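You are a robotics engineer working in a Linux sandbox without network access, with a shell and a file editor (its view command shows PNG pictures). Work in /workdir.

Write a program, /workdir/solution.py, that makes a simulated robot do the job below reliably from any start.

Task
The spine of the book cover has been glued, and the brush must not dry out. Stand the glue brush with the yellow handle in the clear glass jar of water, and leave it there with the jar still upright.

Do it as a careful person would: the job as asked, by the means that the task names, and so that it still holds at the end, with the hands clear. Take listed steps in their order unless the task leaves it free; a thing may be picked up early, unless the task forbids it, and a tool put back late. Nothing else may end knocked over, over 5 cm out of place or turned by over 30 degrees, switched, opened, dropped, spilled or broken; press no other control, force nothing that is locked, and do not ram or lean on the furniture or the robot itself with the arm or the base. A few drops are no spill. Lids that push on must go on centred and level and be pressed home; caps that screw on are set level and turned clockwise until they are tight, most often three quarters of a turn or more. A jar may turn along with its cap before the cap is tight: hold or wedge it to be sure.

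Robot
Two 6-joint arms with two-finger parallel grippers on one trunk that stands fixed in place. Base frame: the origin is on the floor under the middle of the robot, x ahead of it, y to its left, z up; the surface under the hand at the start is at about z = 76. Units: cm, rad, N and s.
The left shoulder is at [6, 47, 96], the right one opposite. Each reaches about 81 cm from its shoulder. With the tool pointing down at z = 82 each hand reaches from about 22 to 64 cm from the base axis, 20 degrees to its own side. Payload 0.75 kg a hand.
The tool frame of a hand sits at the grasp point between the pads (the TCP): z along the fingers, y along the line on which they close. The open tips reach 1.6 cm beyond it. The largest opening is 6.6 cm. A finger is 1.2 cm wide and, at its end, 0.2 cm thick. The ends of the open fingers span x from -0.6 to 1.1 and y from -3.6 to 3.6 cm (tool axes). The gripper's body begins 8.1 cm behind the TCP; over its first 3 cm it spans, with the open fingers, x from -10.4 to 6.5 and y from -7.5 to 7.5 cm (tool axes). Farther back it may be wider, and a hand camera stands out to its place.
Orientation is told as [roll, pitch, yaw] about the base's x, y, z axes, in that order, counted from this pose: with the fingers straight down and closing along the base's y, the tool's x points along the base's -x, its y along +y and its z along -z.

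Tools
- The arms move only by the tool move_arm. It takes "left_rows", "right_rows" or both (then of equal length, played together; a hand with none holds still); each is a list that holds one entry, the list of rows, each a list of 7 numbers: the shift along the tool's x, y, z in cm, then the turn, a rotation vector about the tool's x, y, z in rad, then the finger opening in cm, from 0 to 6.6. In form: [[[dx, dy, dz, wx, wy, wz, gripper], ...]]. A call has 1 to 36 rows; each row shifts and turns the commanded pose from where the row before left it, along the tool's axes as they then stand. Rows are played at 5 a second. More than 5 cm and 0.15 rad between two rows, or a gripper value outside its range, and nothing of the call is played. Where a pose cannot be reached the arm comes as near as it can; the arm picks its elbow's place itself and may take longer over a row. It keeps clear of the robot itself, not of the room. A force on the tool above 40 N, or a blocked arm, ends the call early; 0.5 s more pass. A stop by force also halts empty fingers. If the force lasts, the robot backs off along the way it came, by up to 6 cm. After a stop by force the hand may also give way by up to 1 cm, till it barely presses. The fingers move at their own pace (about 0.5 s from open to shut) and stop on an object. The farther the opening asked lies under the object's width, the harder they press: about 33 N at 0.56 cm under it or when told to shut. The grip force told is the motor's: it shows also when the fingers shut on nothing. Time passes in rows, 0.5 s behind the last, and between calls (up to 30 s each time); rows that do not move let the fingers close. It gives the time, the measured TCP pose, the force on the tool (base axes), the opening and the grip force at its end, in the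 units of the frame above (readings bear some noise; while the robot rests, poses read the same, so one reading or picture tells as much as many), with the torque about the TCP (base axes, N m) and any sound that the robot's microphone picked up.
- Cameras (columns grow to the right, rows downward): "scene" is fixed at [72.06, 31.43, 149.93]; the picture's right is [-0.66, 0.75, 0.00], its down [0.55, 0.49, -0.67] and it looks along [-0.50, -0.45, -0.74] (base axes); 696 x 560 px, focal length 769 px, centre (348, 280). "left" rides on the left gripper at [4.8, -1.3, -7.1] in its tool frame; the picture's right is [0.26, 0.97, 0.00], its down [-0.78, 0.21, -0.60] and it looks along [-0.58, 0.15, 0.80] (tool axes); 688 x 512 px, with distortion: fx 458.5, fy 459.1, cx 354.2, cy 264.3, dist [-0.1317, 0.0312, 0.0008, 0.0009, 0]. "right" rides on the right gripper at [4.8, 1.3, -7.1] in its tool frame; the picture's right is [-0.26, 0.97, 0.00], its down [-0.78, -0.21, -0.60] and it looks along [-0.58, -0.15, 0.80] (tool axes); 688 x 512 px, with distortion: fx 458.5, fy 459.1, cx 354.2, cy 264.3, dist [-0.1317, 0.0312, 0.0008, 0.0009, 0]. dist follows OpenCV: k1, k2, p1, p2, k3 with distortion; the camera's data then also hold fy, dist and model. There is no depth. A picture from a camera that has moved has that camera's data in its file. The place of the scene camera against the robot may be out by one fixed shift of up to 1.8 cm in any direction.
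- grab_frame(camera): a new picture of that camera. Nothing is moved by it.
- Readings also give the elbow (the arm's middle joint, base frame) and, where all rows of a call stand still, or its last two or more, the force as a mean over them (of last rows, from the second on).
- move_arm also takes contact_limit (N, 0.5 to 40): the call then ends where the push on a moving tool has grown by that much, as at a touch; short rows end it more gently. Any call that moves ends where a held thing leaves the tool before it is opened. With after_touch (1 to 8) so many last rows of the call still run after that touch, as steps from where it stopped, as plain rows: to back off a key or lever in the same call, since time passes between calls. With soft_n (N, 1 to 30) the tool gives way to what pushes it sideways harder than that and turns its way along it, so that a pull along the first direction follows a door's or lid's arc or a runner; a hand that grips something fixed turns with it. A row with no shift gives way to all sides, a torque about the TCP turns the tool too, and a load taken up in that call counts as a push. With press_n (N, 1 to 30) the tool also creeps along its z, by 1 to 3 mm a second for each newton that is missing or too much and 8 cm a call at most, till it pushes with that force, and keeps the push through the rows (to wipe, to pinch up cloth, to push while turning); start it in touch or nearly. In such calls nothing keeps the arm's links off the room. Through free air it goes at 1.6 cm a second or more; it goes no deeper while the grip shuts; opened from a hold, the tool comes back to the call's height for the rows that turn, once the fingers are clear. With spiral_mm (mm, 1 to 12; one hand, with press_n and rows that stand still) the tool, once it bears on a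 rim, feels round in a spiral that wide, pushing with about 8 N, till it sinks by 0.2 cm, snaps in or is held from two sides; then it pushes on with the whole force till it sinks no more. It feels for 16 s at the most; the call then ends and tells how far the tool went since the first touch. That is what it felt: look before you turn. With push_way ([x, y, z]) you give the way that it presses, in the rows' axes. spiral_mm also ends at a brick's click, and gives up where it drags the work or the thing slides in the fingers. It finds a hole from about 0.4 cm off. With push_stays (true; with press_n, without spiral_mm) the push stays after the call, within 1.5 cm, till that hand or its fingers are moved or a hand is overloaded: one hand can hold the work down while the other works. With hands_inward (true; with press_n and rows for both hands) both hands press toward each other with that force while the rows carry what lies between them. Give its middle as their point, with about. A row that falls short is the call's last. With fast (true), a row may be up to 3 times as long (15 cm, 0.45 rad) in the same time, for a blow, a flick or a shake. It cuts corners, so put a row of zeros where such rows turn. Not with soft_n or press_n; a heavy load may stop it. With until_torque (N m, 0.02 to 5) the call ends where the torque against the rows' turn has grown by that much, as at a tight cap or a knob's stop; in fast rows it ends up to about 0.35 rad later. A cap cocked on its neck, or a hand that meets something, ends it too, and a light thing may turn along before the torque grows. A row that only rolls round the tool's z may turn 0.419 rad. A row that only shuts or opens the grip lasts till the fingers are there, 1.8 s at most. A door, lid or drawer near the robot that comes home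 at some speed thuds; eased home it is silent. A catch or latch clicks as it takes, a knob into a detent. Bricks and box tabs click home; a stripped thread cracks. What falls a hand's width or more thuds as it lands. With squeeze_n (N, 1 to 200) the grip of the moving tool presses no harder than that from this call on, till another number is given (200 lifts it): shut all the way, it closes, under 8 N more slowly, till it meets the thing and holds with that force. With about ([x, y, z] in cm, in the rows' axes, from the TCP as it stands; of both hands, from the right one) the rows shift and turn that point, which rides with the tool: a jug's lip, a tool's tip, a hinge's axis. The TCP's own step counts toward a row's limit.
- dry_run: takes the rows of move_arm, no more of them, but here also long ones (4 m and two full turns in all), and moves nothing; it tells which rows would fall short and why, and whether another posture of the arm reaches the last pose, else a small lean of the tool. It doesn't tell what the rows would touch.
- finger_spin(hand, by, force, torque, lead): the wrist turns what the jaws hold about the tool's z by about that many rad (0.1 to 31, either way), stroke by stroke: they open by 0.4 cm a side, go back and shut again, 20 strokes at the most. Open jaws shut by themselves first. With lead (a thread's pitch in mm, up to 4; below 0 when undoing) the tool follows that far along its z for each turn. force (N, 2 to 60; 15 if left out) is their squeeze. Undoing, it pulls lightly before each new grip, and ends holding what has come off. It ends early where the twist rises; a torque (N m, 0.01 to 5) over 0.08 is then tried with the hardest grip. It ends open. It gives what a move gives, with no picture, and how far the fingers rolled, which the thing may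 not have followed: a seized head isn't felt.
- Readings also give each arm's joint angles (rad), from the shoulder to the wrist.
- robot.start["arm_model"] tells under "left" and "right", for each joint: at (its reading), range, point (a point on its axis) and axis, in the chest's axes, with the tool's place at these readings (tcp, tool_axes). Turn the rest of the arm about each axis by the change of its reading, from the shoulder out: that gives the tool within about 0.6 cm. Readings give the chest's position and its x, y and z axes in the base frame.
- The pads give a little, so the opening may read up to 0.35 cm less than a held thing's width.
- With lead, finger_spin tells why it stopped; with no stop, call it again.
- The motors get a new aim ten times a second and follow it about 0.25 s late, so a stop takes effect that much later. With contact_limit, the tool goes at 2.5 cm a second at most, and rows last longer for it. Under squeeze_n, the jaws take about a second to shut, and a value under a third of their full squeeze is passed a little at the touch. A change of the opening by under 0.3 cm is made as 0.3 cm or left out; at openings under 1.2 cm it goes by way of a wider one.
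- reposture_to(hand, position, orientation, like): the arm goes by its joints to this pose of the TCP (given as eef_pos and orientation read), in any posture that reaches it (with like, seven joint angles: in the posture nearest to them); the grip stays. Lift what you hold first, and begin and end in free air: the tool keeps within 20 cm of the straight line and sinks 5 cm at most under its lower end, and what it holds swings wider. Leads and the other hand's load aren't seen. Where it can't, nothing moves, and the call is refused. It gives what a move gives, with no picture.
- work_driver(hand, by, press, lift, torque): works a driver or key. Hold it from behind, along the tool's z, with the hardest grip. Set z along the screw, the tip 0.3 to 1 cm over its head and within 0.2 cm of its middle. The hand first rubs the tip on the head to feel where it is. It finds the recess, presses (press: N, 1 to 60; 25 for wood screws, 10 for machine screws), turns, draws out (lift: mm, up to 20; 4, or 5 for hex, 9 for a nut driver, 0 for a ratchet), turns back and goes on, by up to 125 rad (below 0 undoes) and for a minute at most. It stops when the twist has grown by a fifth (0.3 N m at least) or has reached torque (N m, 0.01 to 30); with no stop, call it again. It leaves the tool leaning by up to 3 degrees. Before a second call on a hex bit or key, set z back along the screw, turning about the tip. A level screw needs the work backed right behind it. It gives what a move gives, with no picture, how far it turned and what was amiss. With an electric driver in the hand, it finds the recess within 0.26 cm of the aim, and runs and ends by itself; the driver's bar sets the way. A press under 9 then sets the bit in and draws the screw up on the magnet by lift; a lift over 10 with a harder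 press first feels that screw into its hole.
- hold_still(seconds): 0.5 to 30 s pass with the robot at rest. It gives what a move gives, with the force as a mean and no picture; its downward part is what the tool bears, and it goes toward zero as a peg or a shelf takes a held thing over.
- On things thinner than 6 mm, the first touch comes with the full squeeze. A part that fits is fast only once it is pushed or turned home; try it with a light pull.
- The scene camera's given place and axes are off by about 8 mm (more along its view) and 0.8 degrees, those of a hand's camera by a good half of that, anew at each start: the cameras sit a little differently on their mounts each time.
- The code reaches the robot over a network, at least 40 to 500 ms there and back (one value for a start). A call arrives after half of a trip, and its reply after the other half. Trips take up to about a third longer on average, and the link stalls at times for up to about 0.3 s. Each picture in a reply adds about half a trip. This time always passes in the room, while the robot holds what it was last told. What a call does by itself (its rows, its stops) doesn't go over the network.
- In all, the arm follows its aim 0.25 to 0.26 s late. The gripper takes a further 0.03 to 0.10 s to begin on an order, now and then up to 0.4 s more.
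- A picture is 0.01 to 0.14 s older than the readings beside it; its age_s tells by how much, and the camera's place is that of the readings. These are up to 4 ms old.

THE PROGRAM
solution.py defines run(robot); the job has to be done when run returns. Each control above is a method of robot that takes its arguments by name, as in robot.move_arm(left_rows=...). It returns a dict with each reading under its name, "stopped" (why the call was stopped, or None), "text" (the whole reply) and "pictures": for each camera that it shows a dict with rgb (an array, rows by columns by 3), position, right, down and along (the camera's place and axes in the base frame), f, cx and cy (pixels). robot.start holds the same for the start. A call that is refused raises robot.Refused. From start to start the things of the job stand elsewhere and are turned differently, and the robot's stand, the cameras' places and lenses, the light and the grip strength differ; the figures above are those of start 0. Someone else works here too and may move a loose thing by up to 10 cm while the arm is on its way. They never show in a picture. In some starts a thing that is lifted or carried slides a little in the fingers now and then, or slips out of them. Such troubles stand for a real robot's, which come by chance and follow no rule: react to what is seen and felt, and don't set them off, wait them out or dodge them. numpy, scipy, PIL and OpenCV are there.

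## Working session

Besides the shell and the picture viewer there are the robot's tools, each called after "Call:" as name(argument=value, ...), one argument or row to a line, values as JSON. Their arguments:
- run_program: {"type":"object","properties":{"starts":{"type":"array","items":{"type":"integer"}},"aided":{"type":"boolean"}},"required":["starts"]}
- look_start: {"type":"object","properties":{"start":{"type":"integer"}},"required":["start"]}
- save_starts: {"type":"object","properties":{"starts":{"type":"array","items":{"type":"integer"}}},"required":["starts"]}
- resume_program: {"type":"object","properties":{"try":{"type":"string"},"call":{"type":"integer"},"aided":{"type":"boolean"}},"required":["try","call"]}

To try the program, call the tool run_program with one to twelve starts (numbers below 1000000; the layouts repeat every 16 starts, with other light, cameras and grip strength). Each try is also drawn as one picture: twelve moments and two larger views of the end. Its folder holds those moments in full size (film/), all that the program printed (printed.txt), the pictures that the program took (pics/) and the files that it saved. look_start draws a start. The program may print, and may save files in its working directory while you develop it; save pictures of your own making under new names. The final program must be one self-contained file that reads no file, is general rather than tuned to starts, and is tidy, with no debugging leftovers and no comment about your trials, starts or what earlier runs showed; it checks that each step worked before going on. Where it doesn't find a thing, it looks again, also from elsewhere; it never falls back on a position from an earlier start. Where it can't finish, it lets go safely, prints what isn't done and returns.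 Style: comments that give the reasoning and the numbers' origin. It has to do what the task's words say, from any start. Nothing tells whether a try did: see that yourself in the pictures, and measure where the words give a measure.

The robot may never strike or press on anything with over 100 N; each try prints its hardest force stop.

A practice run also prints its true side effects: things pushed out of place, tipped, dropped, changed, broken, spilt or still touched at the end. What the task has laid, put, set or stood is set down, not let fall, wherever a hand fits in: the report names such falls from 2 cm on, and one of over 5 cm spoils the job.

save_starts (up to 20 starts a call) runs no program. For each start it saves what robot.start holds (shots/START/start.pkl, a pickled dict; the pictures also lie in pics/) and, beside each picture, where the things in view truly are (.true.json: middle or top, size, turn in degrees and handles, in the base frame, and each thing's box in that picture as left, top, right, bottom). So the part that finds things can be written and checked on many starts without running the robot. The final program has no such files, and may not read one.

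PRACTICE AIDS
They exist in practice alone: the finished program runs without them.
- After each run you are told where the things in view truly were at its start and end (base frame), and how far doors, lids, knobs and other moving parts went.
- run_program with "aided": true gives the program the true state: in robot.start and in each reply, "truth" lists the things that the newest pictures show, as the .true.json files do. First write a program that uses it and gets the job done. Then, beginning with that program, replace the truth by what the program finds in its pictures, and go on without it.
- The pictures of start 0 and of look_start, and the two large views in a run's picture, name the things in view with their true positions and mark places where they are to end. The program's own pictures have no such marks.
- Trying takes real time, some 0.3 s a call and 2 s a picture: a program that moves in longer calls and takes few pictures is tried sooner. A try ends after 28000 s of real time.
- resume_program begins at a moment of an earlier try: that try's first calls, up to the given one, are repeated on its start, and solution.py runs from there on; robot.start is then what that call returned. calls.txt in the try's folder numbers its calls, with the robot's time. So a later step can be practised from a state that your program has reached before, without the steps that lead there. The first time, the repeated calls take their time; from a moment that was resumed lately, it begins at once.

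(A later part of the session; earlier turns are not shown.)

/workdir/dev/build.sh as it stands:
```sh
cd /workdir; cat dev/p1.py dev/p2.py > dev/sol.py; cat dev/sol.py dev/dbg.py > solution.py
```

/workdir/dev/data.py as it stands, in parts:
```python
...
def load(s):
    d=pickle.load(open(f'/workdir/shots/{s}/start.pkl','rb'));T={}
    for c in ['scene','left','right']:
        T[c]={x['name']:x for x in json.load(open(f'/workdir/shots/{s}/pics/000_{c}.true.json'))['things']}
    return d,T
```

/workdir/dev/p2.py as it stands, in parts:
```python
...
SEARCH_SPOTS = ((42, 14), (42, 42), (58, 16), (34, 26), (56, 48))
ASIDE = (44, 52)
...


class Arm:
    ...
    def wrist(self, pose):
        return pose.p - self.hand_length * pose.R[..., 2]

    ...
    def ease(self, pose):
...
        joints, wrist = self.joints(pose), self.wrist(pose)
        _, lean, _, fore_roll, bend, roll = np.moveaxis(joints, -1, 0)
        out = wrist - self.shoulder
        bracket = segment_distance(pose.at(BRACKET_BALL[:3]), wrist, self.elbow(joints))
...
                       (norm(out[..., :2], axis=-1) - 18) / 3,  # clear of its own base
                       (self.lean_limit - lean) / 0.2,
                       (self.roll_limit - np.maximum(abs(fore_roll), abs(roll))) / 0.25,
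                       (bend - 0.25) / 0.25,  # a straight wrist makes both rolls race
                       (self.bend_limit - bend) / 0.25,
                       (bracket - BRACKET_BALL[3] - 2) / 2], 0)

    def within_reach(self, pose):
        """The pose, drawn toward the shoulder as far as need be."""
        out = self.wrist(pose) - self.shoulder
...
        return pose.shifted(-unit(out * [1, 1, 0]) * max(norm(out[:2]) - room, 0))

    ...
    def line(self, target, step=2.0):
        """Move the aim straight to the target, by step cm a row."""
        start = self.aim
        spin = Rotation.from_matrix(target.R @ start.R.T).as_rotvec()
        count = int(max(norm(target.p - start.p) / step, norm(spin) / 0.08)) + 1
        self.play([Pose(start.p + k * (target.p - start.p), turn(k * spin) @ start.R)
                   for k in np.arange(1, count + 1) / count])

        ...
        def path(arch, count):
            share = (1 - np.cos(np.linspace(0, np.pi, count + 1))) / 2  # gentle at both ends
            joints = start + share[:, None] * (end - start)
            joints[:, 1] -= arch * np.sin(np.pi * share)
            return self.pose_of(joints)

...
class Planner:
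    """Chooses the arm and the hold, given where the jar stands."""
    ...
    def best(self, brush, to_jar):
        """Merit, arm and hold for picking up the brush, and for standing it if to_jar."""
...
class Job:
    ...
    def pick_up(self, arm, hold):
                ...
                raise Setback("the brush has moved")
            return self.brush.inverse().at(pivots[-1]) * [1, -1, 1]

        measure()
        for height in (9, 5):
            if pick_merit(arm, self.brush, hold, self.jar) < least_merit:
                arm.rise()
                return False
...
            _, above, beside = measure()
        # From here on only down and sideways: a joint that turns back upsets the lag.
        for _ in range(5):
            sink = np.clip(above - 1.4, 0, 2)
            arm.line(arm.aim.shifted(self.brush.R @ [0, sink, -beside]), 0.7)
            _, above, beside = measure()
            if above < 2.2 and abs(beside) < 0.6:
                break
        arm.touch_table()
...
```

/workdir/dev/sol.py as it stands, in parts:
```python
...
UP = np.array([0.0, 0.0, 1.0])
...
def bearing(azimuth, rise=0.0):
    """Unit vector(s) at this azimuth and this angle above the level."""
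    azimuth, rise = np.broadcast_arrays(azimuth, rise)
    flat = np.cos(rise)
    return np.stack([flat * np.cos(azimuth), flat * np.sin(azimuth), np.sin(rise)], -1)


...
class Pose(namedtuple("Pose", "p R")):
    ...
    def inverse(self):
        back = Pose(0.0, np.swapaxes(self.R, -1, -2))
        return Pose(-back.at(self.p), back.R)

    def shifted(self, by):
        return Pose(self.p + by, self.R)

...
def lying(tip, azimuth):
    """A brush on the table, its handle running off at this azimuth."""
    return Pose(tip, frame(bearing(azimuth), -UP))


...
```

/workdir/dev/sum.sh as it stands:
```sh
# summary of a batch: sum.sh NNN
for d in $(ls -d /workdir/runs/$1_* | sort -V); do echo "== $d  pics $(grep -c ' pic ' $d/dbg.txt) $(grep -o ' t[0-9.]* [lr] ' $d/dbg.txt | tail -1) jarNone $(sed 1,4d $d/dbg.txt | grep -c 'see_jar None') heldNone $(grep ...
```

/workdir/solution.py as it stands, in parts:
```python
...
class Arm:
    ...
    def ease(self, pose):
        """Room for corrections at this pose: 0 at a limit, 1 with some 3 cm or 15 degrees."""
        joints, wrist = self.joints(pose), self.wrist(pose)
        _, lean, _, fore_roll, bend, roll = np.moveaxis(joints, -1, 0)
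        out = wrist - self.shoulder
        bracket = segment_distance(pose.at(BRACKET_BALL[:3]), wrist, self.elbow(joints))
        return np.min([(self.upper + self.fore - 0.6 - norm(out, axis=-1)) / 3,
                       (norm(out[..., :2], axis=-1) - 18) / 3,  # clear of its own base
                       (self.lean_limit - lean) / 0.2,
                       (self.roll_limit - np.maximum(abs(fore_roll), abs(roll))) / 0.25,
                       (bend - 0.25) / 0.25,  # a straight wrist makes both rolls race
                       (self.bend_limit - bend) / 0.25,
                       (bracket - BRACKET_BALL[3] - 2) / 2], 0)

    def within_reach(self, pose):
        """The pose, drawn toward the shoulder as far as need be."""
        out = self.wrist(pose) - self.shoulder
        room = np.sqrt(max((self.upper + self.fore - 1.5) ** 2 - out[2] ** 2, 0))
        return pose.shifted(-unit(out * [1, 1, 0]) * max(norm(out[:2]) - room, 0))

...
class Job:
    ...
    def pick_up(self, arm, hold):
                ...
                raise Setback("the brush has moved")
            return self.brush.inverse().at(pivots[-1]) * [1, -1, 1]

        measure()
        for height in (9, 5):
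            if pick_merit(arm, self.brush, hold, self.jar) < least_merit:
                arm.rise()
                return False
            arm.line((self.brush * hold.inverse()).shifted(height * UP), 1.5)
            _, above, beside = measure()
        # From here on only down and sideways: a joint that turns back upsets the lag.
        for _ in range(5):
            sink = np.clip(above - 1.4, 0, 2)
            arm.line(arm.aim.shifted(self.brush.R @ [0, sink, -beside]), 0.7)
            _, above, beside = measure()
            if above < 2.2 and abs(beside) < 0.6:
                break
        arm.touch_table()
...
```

```bash
cd /workdir && cp dev/sol_v020.py solution.py && python3 - <<'E'
s=open('dev/p2.py').read()
def sub(a,b):
    global s
    if b in s: return
    assert s.count(a)==1,a
    s=s.replace(a,b)
sub("""ASIDE = (44, 52)
""","""ASIDE = (44, 52)
# The straighter the elbow, the more the joints' friction reads as a force along
# the arm: the 40 N limit at 1.6 cm short of full stretch, and 28 N at twice that.
SPARE_REACH = 3.2
""")
sub("(self.upper + self.fore - 1.5) ** 2","(self.upper + self.fore - SPARE_REACH) ** 2")
sub("""        return np.min([(self.upper + self.fore - 0.6 - norm(out, axis=-1)) / 3,
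""","""        return np.min([(self.upper + self.fore - 1 - norm(out, axis=-1)) / 4,
""")
sub("1 with some 3 cm or 15 degrees","1 with 3 to 4 cm or 15 degrees")
sub("""            arm.line((self.brush * hold.inverse()).shifted(height * UP), 1.5)
""","""            hand = (self.brush * hold.inverse()).shifted(height * UP)
            arm.line(arm.within_reach(hand) if height > 5 else hand, 1.5)
""")
open('dev/p2.py','w').write(s)
E
cat dev/p1.py dev/p2.py > dev/sol.py
cat > dev/t7.py <<'E'
import pickle,json,sys,numpy as np,glob
from multiprocessing import Pool
sys.path.insert(0,'/workdir/dev')
import sol, sol_v020
class R: pass
L={0:(38.4,-13.3,-157,43.3,13.0),1:(30.3,-6.2,-27,44,9.5),2:(29.6,-10,10,40.3,6.3),3:(41.3,-7.7,108,38.3,16.3),4:(48.1,-17.6,-93,42.2,6.9),5:(42,-13.6,78,42.8,11.9),6:(40,-15.7,138,47.6,13.4),7:(40,-1.2,-55,42.1,13.5),8:(40.4,-39.4,155,35.5,-3.4),9:(48.5,-7.5,-77,48.8,17.1),10:(31.2,-14,165,32.2,11.6),11:(35,-4.5,122,50.7,39),12:(31.9,-10.4,-24,42,6.4),13:(36.4,-13.9,-67,39.2,11.3),14:(28.1,-.9,-87,33.7,25.4),15:(36.5,2.2,166,35.7,18.6)}
def one(n):
    out=[]
    r=R(); r.start=pickle.load(open(f'/workdir/shots/{n}/start.pkl','rb'))
    bx,by,yaw,jx,jy=L[n]
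    for m in (sol_v020,sol):
        j=m.Job(r); jar=np.array([jx,jy,76.]); P=m.Planner(j.arms,jar); row=[]
        for d in [np.zeros(3)]+[7*m.bearing(a) for a in np.radians(np.arange(0,360,45))]:
            az=np.radians(yaw+180); b=m.lying(np.array([bx,by,76.4])+d-9.3*m.bearing(az),az)
            direct=P.best(b,True)[0]>0.3
            me,a,h=P.best(b,direct)
            sl=a.upper+a.fore-np.linalg.norm(a.wrist((b*h.inverse()).shifted(5*m.UP))-a.shoulder)
            row.append(f"{a.name[0].upper() if direct else '*'+a.name[0]}{me:.2f}/{sl:.0f}".rjust(9))
        out.append(f"{n:2d} "+' '.join(row))
    return '\n'.join(out)
with Pool(4) as p: print('\n'.join(p.map(one,range(16))))
E
python3 dev/t7.py
```

```text
 0  R0.90/10   R0.90/5   R0.81/3   R0.90/5  R0.90/10  R0.90/15  R0.90/17  R0.90/15   R0.90/9
 0  R0.90/10   R0.90/5   R0.78/5   R0.90/5  R0.90/10  R0.90/15  R0.90/17  R0.90/15   R0.90/9
 1  R1.00/13   R1.00/9   R1.00/6   R1.00/6  R0.55/11 *r1.00/16  R0.55/19  R1.00/19  R1.00/14
 1  R1.00/13   R1.00/9   R1.00/6   R1.00/6  R0.55/11 *r1.00/16  R0.55/19  R1.00/19  R1.00/14
 2  R0.98/19  R0.99/17  R0.99/14   L1.00/6   L0.45/5 *r1.00/18  R0.45/23  R0.98/24  R0.99/23
 2  R0.98/19  R0.99/17  R0.99/14   L1.00/6   L0.45/5 *r1.00/18  R0.45/23  R0.98/24  R0.99/23
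 3  R0.79/11   R0.79/5   R0.79/4   R0.79/6  R0.79/11  R0.79/16  R0.79/18  R0.79/15  R0.79/10
 3   R0.75/9   R0.73/4   R0.67/4   R0.75/4   R0.75/9  R0.75/14  R0.75/16  R0.75/14   R0.75/9
 4   R0.86/6   R0.59/3   R0.47/3   R0.78/4   R0.78/4  R0.86/12  R0.86/13  R0.86/10   R0.86/5
 4   R0.86/6   R0.49/3   R0.47/3   R0.59/5   R0.78/9  R0.86/12  R0.86/13  R0.86/10   R0.86/5
 5  R0.90/14   R0.90/8   R0.90/7   R0.90/9  R0.90/14  R0.90/19  R0.90/21  R0.90/18  R0.90/13
 5  R0.90/14   R0.90/8   R0.90/7   R0.90/9  R0.90/14  R0.90/19  R0.90/21  R0.90/18  R0.90/13
 6  R0.78/13   R0.78/7   R0.78/6   R0.78/9  R0.78/14  R0.78/18  R0.78/19  R0.78/16  R0.78/11
 6  R0.74/13   R0.74/8   R0.74/7   R0.74/9  R0.74/14  R0.74/19  R0.74/20  R0.74/17  R0.74/12
 7   R0.61/3  *l0.92/5  *l0.29/3  *l0.22/4  L0.34/21  L0.99/12   L0.99/7   L0.96/6   L0.96/5
 7   R0.55/3  *l0.90/5  *l0.29/3  *l0.22/4  L0.34/21  L0.99/12   L0.99/7   L0.96/6   L0.96/5
 8  R0.97/19  R0.97/12  R0.97/13  R0.97/17  R0.97/23  R0.97/26  R0.97/24  R0.97/19  R0.97/14
 8  R0.97/19  R0.97/12  R0.97/13  R0.97/17  R0.97/23  R0.97/26  R0.97/24  R0.97/19  R0.97/14
 9   L0.88/4  *l0.33/4   L0.63/4   L0.71/3   L0.99/5   L0.96/5   L0.80/5   R0.37/2  *r0.99/4
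 9   L0.80/5  *l0.33/4   L0.61/4   L0.46/3   L0.96/8   L0.96/5   L0.76/5   L0.33/3  *r0.92/6
10  R0.90/17  R0.90/12  R0.90/10  R0.90/12  R0.90/16  R0.90/21  R0.90/24  R0.90/22  R0.90/17
10  R0.87/15  R0.87/10   R0.87/8  R0.87/10  R0.87/15  R0.87/20  R0.87/22  R0.87/20  R0.87/15
11   L0.50/3  *r1.00/4   L0.61/3   L0.93/3   L1.00/4   L0.62/3 *r1.00/14 *r1.00/13  *r1.00/9
11   L0.48/3  *r1.00/6   L0.50/5   L0.87/6   L0.87/6   L0.61/4 *r1.00/14 *r1.00/13  *r1.00/9
12  R0.97/16  R0.97/13   L0.96/8   L1.00/6   L0.75/6  R0.41/19  R0.75/23  R0.97/22  R0.97/18
12  R0.96/16  R0.96/13   L0.96/8   L1.00/6   L0.75/6  R0.41/19  R0.75/23  R0.96/22  R0.96/18
13  R0.94/14   R0.94/9   L0.96/5   L0.99/6   L0.99/6  R0.94/17  R0.94/20  R0.94/19  R0.94/14
13  R0.94/14   R0.94/9   L0.95/5   L0.99/6   L0.99/6  R0.94/17  R0.94/20  R0.94/19  R0.94/14
14  L0.99/11   L0.99/7  L0.99/13  L0.99/17  L0.50/14 *r-0.02/24   L0.50/5   L0.99/5   L0.99/4
14  L0.99/11   L0.99/7  L0.99/13  L0.99/17  L0.50/14 *r-0.02/24   L0.50/5   L0.99/8   L0.99/8
15   L0.87/5   L0.50/4   L1.00/4   L0.96/6   L0.81/5   L1.00/7   L0.79/3   R0.76/5   R0.58/3
15   L0.85/5   L0.50/4   L0.87/6   L0.96/6   L0.81/5   L1.00/7   R0.76/7   R0.76/5   R0.45/4
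```

```bash
cd /workdir && sed -i 's/arm.line(arm.within_reach(hand) if height > 5 else hand, 1.5)/arm.line(arm.within_reach(hand), 1.5)/' dev/p2.py && sh dev/build.sh && diff dev/sol_v020.py dev/sol.py
cat > dev/maxf.py <<'E'
import glob,re,sys,numpy as np
for f in sorted(glob.glob(f'/workdir/runs/{sys.argv[1]}_*/dbg.txt')):
    rows=[]
    for l in open(f):
        g=re.match(r'\s+(\d+) t\S+ ([lr]) n\d+ (\[.*?\]) lag .*? F (\[.*?\]).* q (\[.*?\])',l)
        if g and eval(g[3])[2]>81: rows.append((round(float(np.linalg.norm(eval(g[4]))),1),g[1]+g[2],eval(g[5])[3]))
    print(f.split('/')[-2],sorted(rows,reverse=True)[:3])
E
```

```text
563a564,566
> # The straighter the elbow, the more the joints' friction reads as a force along
> # the arm: the 40 N limit at 1.6 cm short of full stretch, and 28 N at twice that.
> SPARE_REACH = 3.2
637c640
<         """Room for corrections at this pose: 0 at a limit, 1 with some 3 cm or 15 degrees."""
---
>         """Room for corrections at this pose: 0 at a limit, 1 with 3 to 4 cm or 15 degrees."""
642c645
<         return np.min([(self.upper + self.fore - 0.6 - norm(out, axis=-1)) / 3,
---
>         return np.min([(self.upper + self.fore - 1 - norm(out, axis=-1)) / 4,
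653c656
<         room = np.sqrt(max((self.upper + self.fore - 1.5) ** 2 - out[2] ** 2, 0))
---
>         room = np.sqrt(max((self.upper + self.fore - SPARE_REACH) ** 2 - out[2] ** 2, 0))
1039c1042,1043
<             arm.line((self.brush * hold.inverse()).shifted(height * UP), 1.5)
---
>             hand = (self.brush * hold.inverse()).shifted(height * UP)
>             arm.line(arm.within_reach(hand), 1.5)
```

Call:
run_program(
  starts=[175,191,207,171,187,169,185,167,183,164,180,163],
)

```text
start 175: the program ran to its end; ended at 197 s after 107 calls; force stops 0; side effects: none; picture: runs/028_start175/film.png
truly, at the start (base frame, cm): glue brush middle [36.5, 2.2, 76.4], turned 166.0 degrees; water jar middle [35.7, 18.6, 80.8], turned -146.0 degrees; glue pot middle [55.5, 28.5, 78.3], turned -90.0 degrees; eraser middle [53.0, -9.0, 76.6], turned -65.0 degrees; bone folder middle [55.5, 10.2, 76.3], turned -78.0 degrees; sponge middle [56.5, 43.0, 77.5]; pencil middle [58.5, -7.5, 76.4], turned -96.0 degrees; foil sheet middle [67.4, 26.4, 76.1], its own corners [[62.6, 34.0, 76.1], [62.3, 19.0, 76.0], [72.3, 18.9, 76.0], [72.6, 33.8, 76.1]], 100% lying open; grey board middle [54.5, -25.5, 76.1], turned -4.0 degrees
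truly, at the end (base frame, cm): glue brush middle [34.5, 16.9, 84.2], turned 49.0 degrees; water jar middle [35.7, 18.6, 80.8], turned -146.0 degrees; eraser middle [53.0, -9.0, 76.6], turned -65.0 degrees; bone folder middle [55.5, 10.2, 76.3], turned -78.0 degrees; cotton rag middle [54.6, 57.4, 77.0], its own corners [[58.4, 61.8, 76.1], [63.7, 55.4, 76.1], [48.1, 49.3, 76.1], [50.7, 60.1, 76.5]], 64% lying open; pencil middle [58.5, -7.5, 76.4], turned -96.0 degrees; glue pot middle [55.5, 28.5, 78.3], turned -90.0 degrees; grey board middle [54.5, -25.5, 76.1], turned -4.0 degrees
truly, parts that move: cover spine turns from 90 (shut) to 0 (open) degrees: -0 at the start, -0 to -0 on the way, -0 at the end; front board turns from 90 (shut) to 0 (open) degrees: 0 at the start, 0 to 0 on the way, 0 at the end
Setback: the brush has moved.
Setback: the brush slipped out of the fingers.
Done: the brush stands in the upright jar.

start 191: the program ran to its end; ended at 79 s after 48 calls; force stops 0; side effects: none; picture: runs/028_start191/film.png
truly, at the start (base frame, cm): glue brush middle [36.5, 2.2, 76.4], turned 166.0 degrees; water jar middle [35.7, 18.6, 80.8], turned -146.0 degrees; glue pot middle [55.5, 28.5, 78.3], turned -90.0 degrees; sponge middle [56.5, 43.0, 77.5]; eraser middle [53.0, -9.0, 76.6], turned -65.0 degrees; cotton rag middle [54.6, 57.4, 77.0], its own corners [[58.4, 61.8, 76.1], [63.7, 55.4, 76.1], [48.1, 49.3, 76.1], [50.7, 60.1, 76.5]], 64% lying open; bone folder middle [55.5, 10.2, 76.3], turned -78.0 degrees; pencil middle [58.5, -7.5, 76.4], turned -96.0 degrees; foil sheet middle [67.4, 26.4, 76.1], its own corners [[62.6, 34.0, 76.1], [62.3, 19.0, 76.0], [72.3, 18.9, 76.0], [72.6, 33.8, 76.1]],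 100% lying open
truly, at the end (base frame, cm): glue brush middle [34.6, 16.8, 84.1], turned 57.0 degrees; water jar middle [35.7, 18.6, 80.8], turned -146.0 degrees; eraser middle [53.0, -9.0, 76.6], turned -65.0 degrees; bone folder middle [55.5, 10.2, 76.3], turned -78.0 degrees; pencil middle [58.5, -7.5, 76.4], turned -96.0 degrees; cotton rag middle [54.6, 57.4, 77.0], its own corners [[58.4, 61.8, 76.1], [63.7, 55.4, 76.1], [48.1, 49.3, 76.1], [50.7, 60.1, 76.5]], 64% lying open; sponge middle [56.5, 43.0, 77.5]; grey board middle [54.5, -25.5, 76.1], turned -4.0 degrees; glue pot middle [55.5, 28.5, 78.3], turned -90.0 degrees
truly, parts that move: cover spine turns from 90 (shut) to 0 (open) degrees: -0 at the start, -0 to -0 on the way, -0 at the end; front board turns from 90 (shut) to 0 (open) degrees: 0 at the start, 0 to 0 on the way, 0 at the end
Done: the brush stands in the upright jar.

start 207: the program ran to its end; ended at 154 s after 97 calls; force stops 0; side effects: none; picture: runs/028_start207/film.png
truly, at the start (base frame, cm): glue brush middle [36.5, 2.2, 76.4], turned 166.0 degrees; water jar middle [35.7, 18.6, 80.8], turned -146.0 degrees; sponge middle [56.5, 43.0, 77.5]; glue pot middle [55.5, 28.5, 78.3], turned -90.0 degrees; cotton rag middle [54.6, 57.4, 77.0], its own corners [[58.4, 61.8, 76.1], [63.7, 55.4, 76.1], [48.1, 49.3, 76.1], [50.7, 60.1, 76.5]], 64% lying open; eraser middle [53.0, -9.0, 76.6], turned -65.0 degrees; pencil middle [58.5, -7.5, 76.4], turned -96.0 degrees; bone folder middle [55.5, 10.2, 76.3], turned -78.0 degrees; foil sheet middle [67.4, 26.4, 76.1], its own corners [[62.6, 34.0, 76.1], [62.3, 19.0, 76.0], [72.3, 18.9, 76.0], [72.6, 33.8, 76.1]], 100% lying open; grey board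 middle [54.5, -25.5, 76.1], turned -4.0 degrees
truly, at the end (base frame, cm): glue brush middle [34.4, 17.0, 84.2], turned 45.0 degrees; water jar middle [35.7, 18.6, 80.8], turned -146.0 degrees; eraser middle [53.0, -9.0, 76.6], turned -65.0 degrees; bone folder middle [55.5, 10.2, 76.3], turned -78.0 degrees; cotton rag middle [54.6, 57.4, 77.0], its own corners [[58.4, 61.8, 76.1], [63.7, 55.4, 76.1], [48.1, 49.3, 76.1], [50.7, 60.1, 76.5]], 64% lying open; pencil middle [58.5, -7.5, 76.4], turned -96.0 degrees; sponge middle [56.5, 43.0, 77.5]; glue pot middle [55.5, 28.5, 78.3], turned -90.0 degrees; grey board middle [54.5, -25.5, 76.1], turned -4.0 degrees
truly, parts that move: cover spine turns from 90 (shut) to 0 (open) degrees: -0 at the start, -0 to -0 on the way, -0 at the end; front board turns from 90 (shut) to 0 (open) degrees: 0 at the start, 0 to 0 on the way, 0 at the end
Setback: the brush is no longer under the hand.
Setback: the brush slipped out of the fingers.
Done: the brush stands in the upright jar.

start 171: the program ran to its end; ended at 157 s after 117 calls; force stops 0; side effects: none; picture: runs/028_start171/film.png
truly, at the start (base frame, cm): glue brush middle [35.0, -4.5, 76.4], turned 122.0 degrees; water jar middle [50.7, 39.0, 80.8], turned -111.0 degrees; eraser middle [63.0, 1.0, 76.6], turned -65.0 degrees; glue pot middle [65.5, 38.5, 78.3], turned -90.0 degrees
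truly, at the end (base frame, cm): glue brush middle [51.5, 37.1, 84.2], turned 113.0 degrees; water jar middle [50.7, 39.0, 80.8], turned -111.0 degrees; sponge middle [66.5, 53.0, 77.5]; glue pot middle [65.5, 38.5, 78.3], turned -90.0 degrees; cotton rag middle [64.6, 67.4, 77.0], its own corners [[68.4, 71.8, 76.1], [73.7, 65.5, 76.1], [58.1, 59.3, 76.1], [60.7, 70.1, 76.5]], 64% lying open
Setback: the brush has moved.
Done: the brush stands in the upright jar.

start 187: the program ran to its end; ended at 73 s after 48 calls; force stops 0; side effects: none; picture: runs/028_start187/film.png
truly, at the start (base frame, cm): glue brush middle [35.0, -4.5, 76.4], turned 122.0 degrees; water jar middle [50.7, 39.0, 80.8], turned -111.0 degrees; ruler middle [63.0, -56.0, 76.1], turned -88.0 degrees; glue pot middle [65.5, 38.5, 78.3], turned -90.0 degrees
truly, at the end (base frame, cm): glue brush middle [51.8, 37.2, 84.1], turned 124.0 degrees; water jar middle [50.7, 39.0, 80.8], turned -111.0 degrees; sponge middle [66.5, 53.0, 77.5]; glue pot middle [65.5, 38.5, 78.3], turned -90.0 degrees; cotton rag middle [64.6, 67.4, 77.0], its own corners [[68.4, 71.8, 76.1], [73.7, 65.5, 76.1], [58.1, 59.3, 76.1], [60.7, 70.1, 76.5]], 64% lying open
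Done: the brush stands in the upright jar.

start 169: the program ran to its end; ended at 73 s after 45 calls; force stops 0; side effects: none; picture: runs/028_start169/film.png
truly, at the start (base frame, cm): glue brush middle [48.5, -7.5, 76.4], turned -77.0 degrees; water jar middle [48.8, 17.1, 80.8], turned -141.0 degrees; eraser middle [58.0, -4.0, 76.6], turned -65.0 degrees; grey board middle [59.5, -20.5, 76.1], turned -4.0 degrees; pencil middle [63.5, -2.5, 76.4], turned -96.0 degrees; bone folder middle [60.4, 15.2, 76.3], turned -78.0 degrees; glue pot middle [60.5, 33.5, 78.3], turned -90.0 degrees
truly, at the end (base frame, cm): glue brush middle [50.6, 18.1, 84.2], turned -150.0 degrees; water jar middle [48.8, 17.1, 80.8], turned -141.0 degrees; sponge middle [61.5, 48.0, 77.5]; cotton rag middle [59.6, 62.4, 77.0], its own corners [[63.4, 66.8, 76.1], [68.7, 60.5, 76.1], [53.1, 54.3, 76.1], [55.7, 65.1, 76.5]], 64% lying open; glue pot middle [60.5, 33.5, 78.3], turned -90.0 degrees
truly, parts that move: cover spine turns from 90 (shut) to 0 (open) degrees: -0 at the start, -0 to -0 on the way, -0 at the end; front board turns from 90 (shut) to 0 (open) degrees: 0 at the start, 0 to 0 on the way, 0 at the end; third signature turns from 0 (shut) to 175 (open) degrees: -0 at the start, -0 to -0 on the way, -0 at the end; fifth signature turns from 0 (shut) to 175 (open) degrees: -0 at the start, -0 to -0 on the way, -0 at the end; second signature turns from 0 (shut) to 175 (open) degrees: -0 at the start, -0 to -0 on the way, -0 at the end; fourth signature turns from 0 (shut) to 175 (open) degrees: -0 at the start, -0 to -0 on the way, -0 at the end
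Done: the brush stands in the upright jar.

start 185: the program ran to its end; ended at 69 s after 46 calls; force stops 0; side effects: none; picture: runs/028_start185/film.png
truly, at the start (base frame, cm): glue brush middle [48.5, -7.5, 76.4], turned -77.0 degrees; water jar middle [48.8, 17.1, 80.8], turned -141.0 degrees; eraser middle [58.0, -4.0, 76.6], turned -65.0 degrees; grey board middle [59.5, -20.5, 76.1], turned -4.0 degrees; pencil middle [63.5, -2.5, 76.4], turned -96.0 degrees; bone folder middle [60.5, 15.2, 76.3], turned -78.0 degrees
truly, at the end (base frame, cm): glue brush middle [50.8, 17.7, 84.2], turned -161.0 degrees; water jar middle [48.8, 17.1, 80.8], turned -141.0 degrees; sponge middle [61.5, 48.0, 77.5]; cotton rag middle [59.6, 62.4, 77.0], its own corners [[63.4, 66.8, 76.1], [68.7, 60.4, 76.1], [53.1, 54.3, 76.1], [55.7, 65.1, 76.5]], 64% lying open; glue pot middle [60.5, 33.5, 78.3], turned -90.0 degrees; eraser middle [58.0, -4.0, 76.6], turned -65.0 degrees
truly, parts that move: cover spine turns from 90 (shut) to 0 (open) degrees: -0 at the start, -0 to -0 on the way, -0 at the end; front board turns from 90 (shut) to 0 (open) degrees: 0 at the start, 0 to 0 on the way, 0 at the end; third signature turns from 0 (shut) to 175 (open) degrees: -0 at the start, -0 to -0 on the way, -0 at the end; fifth signature turns from 0 (shut) to 175 (open) degrees: -0 at the start, -0 to -0 on the way, -0 at the end; second signature turns from 0 (shut) to 175 (open) degrees: -0 at the start, -0 to -0 on the way, -0 at the end
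Done: the brush stands in the upright jar.

start 167: the program ran to its end; ended at 106 s after 73 calls; force stops 0; side effects: none; picture: runs/028_start167/film.png
truly, at the start (base frame, cm): glue brush middle [40.0, -1.2, 76.4], turned -55.0 degrees; water jar middle [42.1, 13.5, 80.8], turned -169.0 degrees; bone folder middle [60.4, 15.2, 76.3], turned -78.0 degrees; eraser middle [58.0, -4.0, 76.6], turned -65.0 degrees; glue pot middle [60.5, 33.5, 78.3], turned -90.0 degrees
truly, at the end (base frame, cm): glue brush middle [42.9, 11.6, 84.1], turned 112.0 degrees; water jar middle [42.1, 13.5, 80.8], turned -169.0 degrees; sponge middle [61.5, 48.0, 77.5]; cotton rag middle [59.6, 62.4, 77.0], its own corners [[63.4, 66.8, 76.1], [68.7, 60.5, 76.1], [53.1, 54.3, 76.1], [55.7, 65.1, 76.5]], 64% lying open; glue pot middle [60.5, 33.5, 78.3], turned -90.0 degrees; eraser middle [58.0, -4.0, 76.6], turned -65.0 degrees; bone folder middle [60.4, 15.2, 76.3], turned -78.0 degrees
truly, parts that move: front board turns from 90 (shut) to 0 (open) degrees: 0 at the start, 0 to 0 on the way, 0 at the end; cover spine turns from 90 (shut) to 0 (open) degrees: -0 at the start, -0 to -0 on the way, -0 at the end
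Setback: the brush has moved.
Done: the brush stands in the upright jar.

start 183: the program ran to its end; ended at 95 s after 58 calls; force stops 0; side effects: none; picture: runs/028_start183/film.png
truly, at the start (base frame, cm): glue brush middle [40.0, -1.2, 76.4], turned -55.0 degrees; water jar middle [42.1, 13.5, 80.8], turned -169.0 degrees; eraser middle [58.0, -4.0, 76.6], turned -65.0 degrees; grey board middle [59.5, -20.5, 76.1], turned -4.0 degrees; glue pot middle [60.5, 33.5, 78.3], turned -90.0 degrees; bone folder middle [60.5, 15.2, 76.3], turned -78.0 degrees; pencil middle [63.5, -2.5, 76.4], turned -96.0 degrees
truly, at the end (base frame, cm): glue brush middle [42.2, 15.6, 84.2], turned -96.0 degrees; water jar middle [42.1, 13.5, 80.8], turned -169.0 degrees; glue pot middle [60.5, 33.5, 78.3], turned -90.0 degrees; bone folder middle [60.5, 15.2, 76.3], turned -78.0 degrees; ruler middle [58.0, -61.0, 76.1], turned -88.0 degrees; foil sheet middle [72.4, 31.4, 76.1], its own corners [[67.6, 39.0, 76.1], [67.3, 24.0, 76.0], [77.3, 23.9, 76.0], [77.6, 38.8, 76.1]], 100% lying open
Done: the brush stands in the upright jar.

start 164: the program ran to its end; ended at 84 s after 57 calls; force stops 0; side effects: none; picture: runs/028_start164/film.png
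truly, at the start (base frame, cm): glue brush middle [48.1, -17.6, 76.4], turned -93.0 degrees; water jar middle [42.2, 6.9, 80.8], turned -78.0 degrees; grey board middle [64.5, -25.5, 76.1], turned -4.0 degrees
truly, at the end (base frame, cm): glue brush middle [44.1, 7.7, 84.1], turned -158.0 degrees; water jar middle [42.2, 6.9, 80.8], turned -78.0 degrees; ruler middle [63.0, -66.0, 76.1], turned -88.0 degrees
truly, parts that move: cover spine turns from 90 (shut) to 0 (open) degrees: -0 at the start, -0 to -0 on the way, -0 at the end
Done: the brush stands in the upright jar.

start 180: the program ran to its end; ended at 84 s after 52 calls; force stops 0; side effects: none; picture: runs/028_start180/film.png
truly, at the start (base frame, cm): glue brush middle [48.1, -17.6, 76.4], turned -93.0 degrees; water jar middle [42.2, 6.9, 80.8], turned -78.0 degrees; grey board middle [64.5, -25.5, 76.1], turned -4.0 degrees; eraser middle [63.0, -9.0, 76.6], turned -65.0 degrees; pencil middle [68.5, -7.5, 76.4], turned -96.0 degrees
truly, at the end (base frame, cm): glue brush middle [44.2, 7.2, 84.2], turned -173.0 degrees; water jar middle [42.2, 6.9, 80.8], turned -78.0 degrees; ruler middle [63.0, -66.0, 76.1], turned -88.0 degrees
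truly, parts that move: cover spine turns from 90 (shut) to 0 (open) degrees: -0 at the start, -0 to -0 on the way, -0 at the end
Done: the brush stands in the upright jar.

start 163: the program ran to its end; ended at 93 s after 65 calls; force stops 0; side effects: none; picture: runs/028_start163/film.png
truly, at the start (base frame, cm): glue brush middle [41.3, -7.7, 76.4], turned 108.0 degrees; water jar middle [38.3, 16.3, 80.8], turned 127.0 degrees; eraser middle [58.0, -4.0, 76.6], turned -65.0 degrees; bone folder middle [60.5, 15.2, 76.3], turned -78.0 degrees; glue pot middle [60.5, 33.5, 78.3], turned -90.0 degrees; grey board middle [59.5, -20.5, 76.1], turned -4.0 degrees; pencil middle [63.5, -2.5, 76.4], turned -96.0 degrees
truly, at the end (base frame, cm): glue brush middle [39.9, 17.5, 84.2], turned -145.0 degrees; water jar middle [38.3, 16.3, 80.8], turned 127.0 degrees; ruler middle [58.0, -61.0, 76.1], turned -88.0 degrees
Done: the brush stands in the upright jar.
```

```bash
cd /workdir && n=$(ls runs | tail -1 | cut -c1-3); python3 dev/maxf.py $n; sh dev/sum.sh $n
```

```text
028_start163 [(23.0, '7r', 1.052), (22.6, '58r', 1.414), (22.6, '53r', 1.115)]
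028_start164 [(25.9, '4r', 1.031), (25.7, '24r', 1.002), (21.3, '51r', 1.443)]
028_start167 [(27.0, '2r', 0.867), (22.3, '13r', 1.309), (20.9, '72r', 1.021)]
028_start169 [(28.7, '4l', 0.862), (24.9, '22r', 0.876), (23.8, '25l', 1.292)]
028_start171 [(27.8, '4l', 0.853), (27.0, '21l', 0.93), (25.2, '70l', 0.958)]
028_start175 [(30.9, '4l', 0.848), (29.6, '19l', 0.855), (25.8, '84r', 0.927)]
028_start180 [(27.2, '32r', 0.948), (24.5, '4r', 1.068), (22.8, '48r', 1.316)]
028_start183 [(28.1, '10r', 0.852), (26.5, '8r', 0.876), (22.8, '54r', 1.429)]
028_start185 [(27.2, '4l', 0.935), (24.2, '21l', 1.161), (22.6, '26l', 1.372)]
028_start187 [(21.9, '25r', 0.962), (18.7, '2l', 1.293), (16.6, '23l', 2.093)]
028_start191 [(30.1, '4l', 0.944), (21.0, '2l', 1.272), (19.0, '23l', 1.735)]
028_start207 [(31.7, '4l', 0.862), (31.2, '52l', 0.843), (23.5, '74r', 1.028)]
== /workdir/runs/028_start163  pics 22  t92.5 l  jarNone 5 heldNone 0 standFalse 0 lie 0.3 0.5 0.7 0.8 0.8 1.0 
pick_up right side1 tilt0 sw0 grip13.0 merit 1.00 stand [ 0.79 40.    0.  ]
>>> Done: the brush stands in the upright jar.
fit_held n2 misfit 0.34 side1 tilt1 sw-2 grip13.3
fit_held n2 misfit 0.32 side1 tilt1 sw-3 grip13.5
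fit_held n2 misfit 0.48 side1 tilt1 sw-2 grip13.4
== /workdir/runs/028_start164  pics 20  t84.0 l  jarNone 4 heldNone 0 standFalse 0 lie 0.2 1.4 1.2 1.4 1.4 1.5 
pick_up right side1 tilt0 sw0 grip13.0 merit 1.00 stand [ 0.97 30.   20.  ]
>>> Done: the brush stands in the upright jar.
fit_held n2 misfit 0.35 side1 tilt4 sw6 grip14.3
fit_held n2 misfit 0.30 side1 tilt3 sw5 grip14.5
fit_held n2 misfit 0.25 side1 tilt4 sw5 grip14.6
== /workdir/runs/028_start167  pics 26  t106.3 r  jarNone 1 heldNone 0 standFalse 1 lie 0.0 0.3 0.4 13.1 0.3 0.5 0.9 0.9 0.8 0.8 
pick_up right side1 tilt-10 sw0 grip13.0 merit 0.53 stand [ 0.51 50.   10.  ]
>>> Setback: the brush has moved.
pick_up left side-1 tilt10 sw0 grip13.0 merit 0.93 stand [  1.   290.02  20.  ]
>>> Done: the brush stands in the upright jar.
fit_held n2 misfit 0.36 side-1 tilt8 sw4 grip13.5
fit_held n2 misfit 0.27 side-1 tilt8 sw4 grip13.4
fit_held n2 misfit 0.32 side-1 tilt8 sw4 grip13.5
fit_held n2 misfit 0.28 side-1 tilt8 sw4 grip13.3
== /workdir/runs/028_start169  pics 16  t72.2 l  jarNone 0 heldNone 0 standFalse 0 lie 0.3 1.5 1.9 2.1 2.0 2.0 
pick_up left side-1 tilt30 sw0 grip14.5 merit 1.00 stand [ 1.  0. 20.]
>>> Done: the brush stands in the upright jar.
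fit_held n2 misfit 0.47 side-1 tilt29 sw4 grip12.7
fit_held n2 misfit 0.44 side-1 tilt29 sw4 grip12.5
fit_held n2 misfit 0.42 side-1 tilt29 sw4 grip12.5
== /workdir/runs/028_start171  pics 32  t156.2 l  jarNone 4 heldNone 0 standFalse 0 lie 0.2 0.6 0.7 11.3 0.3 0.5 0.6 0.7 0.8 0.9 0.4 0.9 0.8 0.9 0.9 1.0 
pick_up left side1 tilt-20 sw0 grip14.5 merit 0.87 stand [  0.59 300.02  20.  ]
>>> Setback: the brush has moved.
pick_up left side1 tilt-10 sw0 grip6.5 merit 1.00 stand [-0.74 70.01 20.  ]
handier_place c[33.79  2.81 76.83] tip[33.79 12.11 76.83] yaw90 el0
pick_up left side1 tilt0 sw0 grip13.0 merit 1.00 stand [  1.   290.02  20.  ]
>>> Done: the brush stands in the upright jar.
fit_held n2 misfit 0.26 side1 tilt1 sw-3 grip13.3
fit_held n2 misfit 0.25 side1 tilt0 sw-3 grip13.1
fit_held n2 misfit 0.22 side1 tilt0 sw-3 grip13.1
== /workdir/runs/028_start175  pics 32  t195.4 l  jarNone 4 heldNone 0 standFalse 0 lie 0.3 1.2 1.2 15.4 0.3 1.1 1.1 1.0 1.5 1.8 0.4 1.4 1.2 1.1 1.3 1.8 
pick_up left side1 tilt0 sw0 grip13.0 merit 0.94 stand [  0.86 240.02  20.  ]
>>> Setback: the brush has moved.
pick_up left side-1 tilt10 sw0 grip14.5 merit 1.00 stand [  0.99 230.02  20.  ]
>>> Setback: the brush slipped out of the fingers.
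pick_up left side-1 tilt10 sw0 grip13.0 merit 0.99 stand [  0.9  230.02  20.  ]
>>> Done: the brush stands in the upright jar.
fit_held n2 misfit 0.29 side-1 tilt15 sw-3 grip12.9
fit_held n2 misfit 0.25 side-1 tilt14 sw-5 grip13.0
fit_held n2 misfit 0.30 side-1 tilt15 sw-5 grip12.8
== /workdir/runs/028_start180  pics 16  t82.2 r  jarNone 0 heldNone 0 standFalse 0 lie 0.7 1.5 1.2 1.4 1.4 1.7 
pick_up right side1 tilt0 sw0 grip13.0 merit 1.00 stand [ 0.89 20.   10.  ]
>>> Done: the brush stands in the upright jar.
fit_held n2 misfit 0.30 side1 tilt4 sw6 grip12.8
fit_held n2 misfit 0.23 side1 tilt5 sw7 grip12.8
fit_held n2 misfit 0.21 side1 tilt4 sw7 grip12.9
== /workdir/runs/028_start183  pics 18  t93.6 r  jarNone 0 heldNone 0 standFalse 0 lie 0.4 0.4 0.1 0.5 0.5 0.6 0.6 0.6 
pick_up left side-1 tilt10 sw0 grip13.0 merit 0.82 stand [ 1.  0. 20.]
pick_up right side1 tilt-10 sw0 grip13.0 merit 0.62 stand [ 0.6  90.01 10.  ]
>>> Done: the brush stands in the upright jar.
fit_held n2 misfit 0.32 side1 tilt-10 sw-0 grip13.9
fit_held n2 misfit 0.32 side1 tilt-10 sw0 grip14.1
fit_held n2 misfit 0.34 side1 tilt-11 sw0 grip14.0
== /workdir/runs/028_start185  pics 16  t68.5 l  jarNone 0 heldNone 0 standFalse 0 lie 0.2 1.1 1.5 1.7 1.6 1.5 
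pick_up left side-1 tilt30 sw0 grip14.5 merit 0.90 stand [ 1.  0. 20.]
>>> Done: the brush stands in the upright jar.
fit_held n2 misfit 0.40 side-1 tilt28 sw4 grip13.3
fit_held n2 misfit 0.37 side-1 tilt28 sw4 grip13.3
fit_held n2 misfit 0.41 side-1 tilt28 sw3 grip13.4
== /workdir/runs/028_start187  pics 16  t72.4 l  jarNone 0 heldNone 0 standFalse 0 lie 0.1 0.3 0.5 0.6 0.7 0.7 
pick_up left side1 tilt-20 sw0 grip14.5 merit 0.41 stand [  0.59 310.02  20.  ]
>>> Done: the brush stands in the upright jar.
fit_held n2 misfit 0.34 side1 tilt-20 sw-3 grip14.8
fit_held n2 misfit 0.29 side1 tilt-20 sw-3 grip14.7
fit_held n2 misfit 0.31 side1 tilt-20 sw-2 grip14.7
== /workdir/runs/028_start191  pics 16  t78.3 l  jarNone 0 heldNone 0 standFalse 0 lie 0.2 0.9 1.1 1.3 1.3 1.5 
pick_up left side1 tilt-10 sw0 grip13.0 merit 0.89 stand [  0.56 220.02  10.  ]
>>> Done: the brush stands in the upright jar.
fit_held n2 misfit 0.37 side1 tilt-4 sw3 grip13.9
fit_held n2 misfit 0.36 side1 tilt-4 sw5 grip13.9
fit_held n2 misfit 0.37 side1 tilt-5 sw5 grip14.0
== /workdir/runs/028_start207  pics 31  t152.8 l  jarNone 4 heldNone 0 standFalse 0 lie 0.5 1.6 0.2 0.5 0.5 0.5 0.5 0.9 0.5 1.6 1.4 1.6 1.7 1.9 
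pick_up left side1 tilt-10 sw0 grip14.5 merit 1.00 stand [  0.88 230.02  20.  ]
>>> Setback: the brush is no longer under the hand.
pick_up right side1 tilt0 sw0 grip13.0 merit 1.00 stand [ 0.79 80.01  0.  ]
>>> Setback: the brush slipped out of the fingers.
pick_up left side1 tilt-10 sw0 grip14.5 merit 0.97 stand [  0.88 230.02  20.  ]
>>> Done: the brush stands in the upright jar.
fit_held n2 misfit 0.35 side1 tilt-3 sw3 grip15.2
fit_held n2 misfit 0.29 side1 tilt-3 sw5 grip15.3
fit_held n2 misfit 0.31 side1 tilt-4 sw5 grip15.3
```

```bash
cd /workdir && sed -i 's/and 28 N at twice that\./about 30 N at twice that./' dev/p2.py && sh dev/build.sh && cp dev/sol.py solution.py && cp dev/sol.py dev/sol_v029.py; awk 'length>100{print FNR": "length}' solution.py; grep -c "dbg\|truth\|open(\|pickle" solution.py; grep -n "^import\|^from" solution.py; tail -12 solution.py
```

```text
0
11:from collections import namedtuple
13:import cv2
14:import numpy as np
15:from numpy.linalg import norm
16:from scipy.ndimage import map_coordinates
17:from scipy.optimize import least_squares, minimize
18:from scipy.spatial.transform import Rotation
        return False


def run(robot):
    job, ready = Job(robot), True
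    for _ in range(12):
        if ready and succeeds(robot, job.attempt):
            print("Done: the brush stands in the upright jar.")
            return
        ready = succeeds(robot, job.recover)
    succeeds(robot, job.let_go)
    print("Not done: the brush could not be seen standing in the upright jar.")
```

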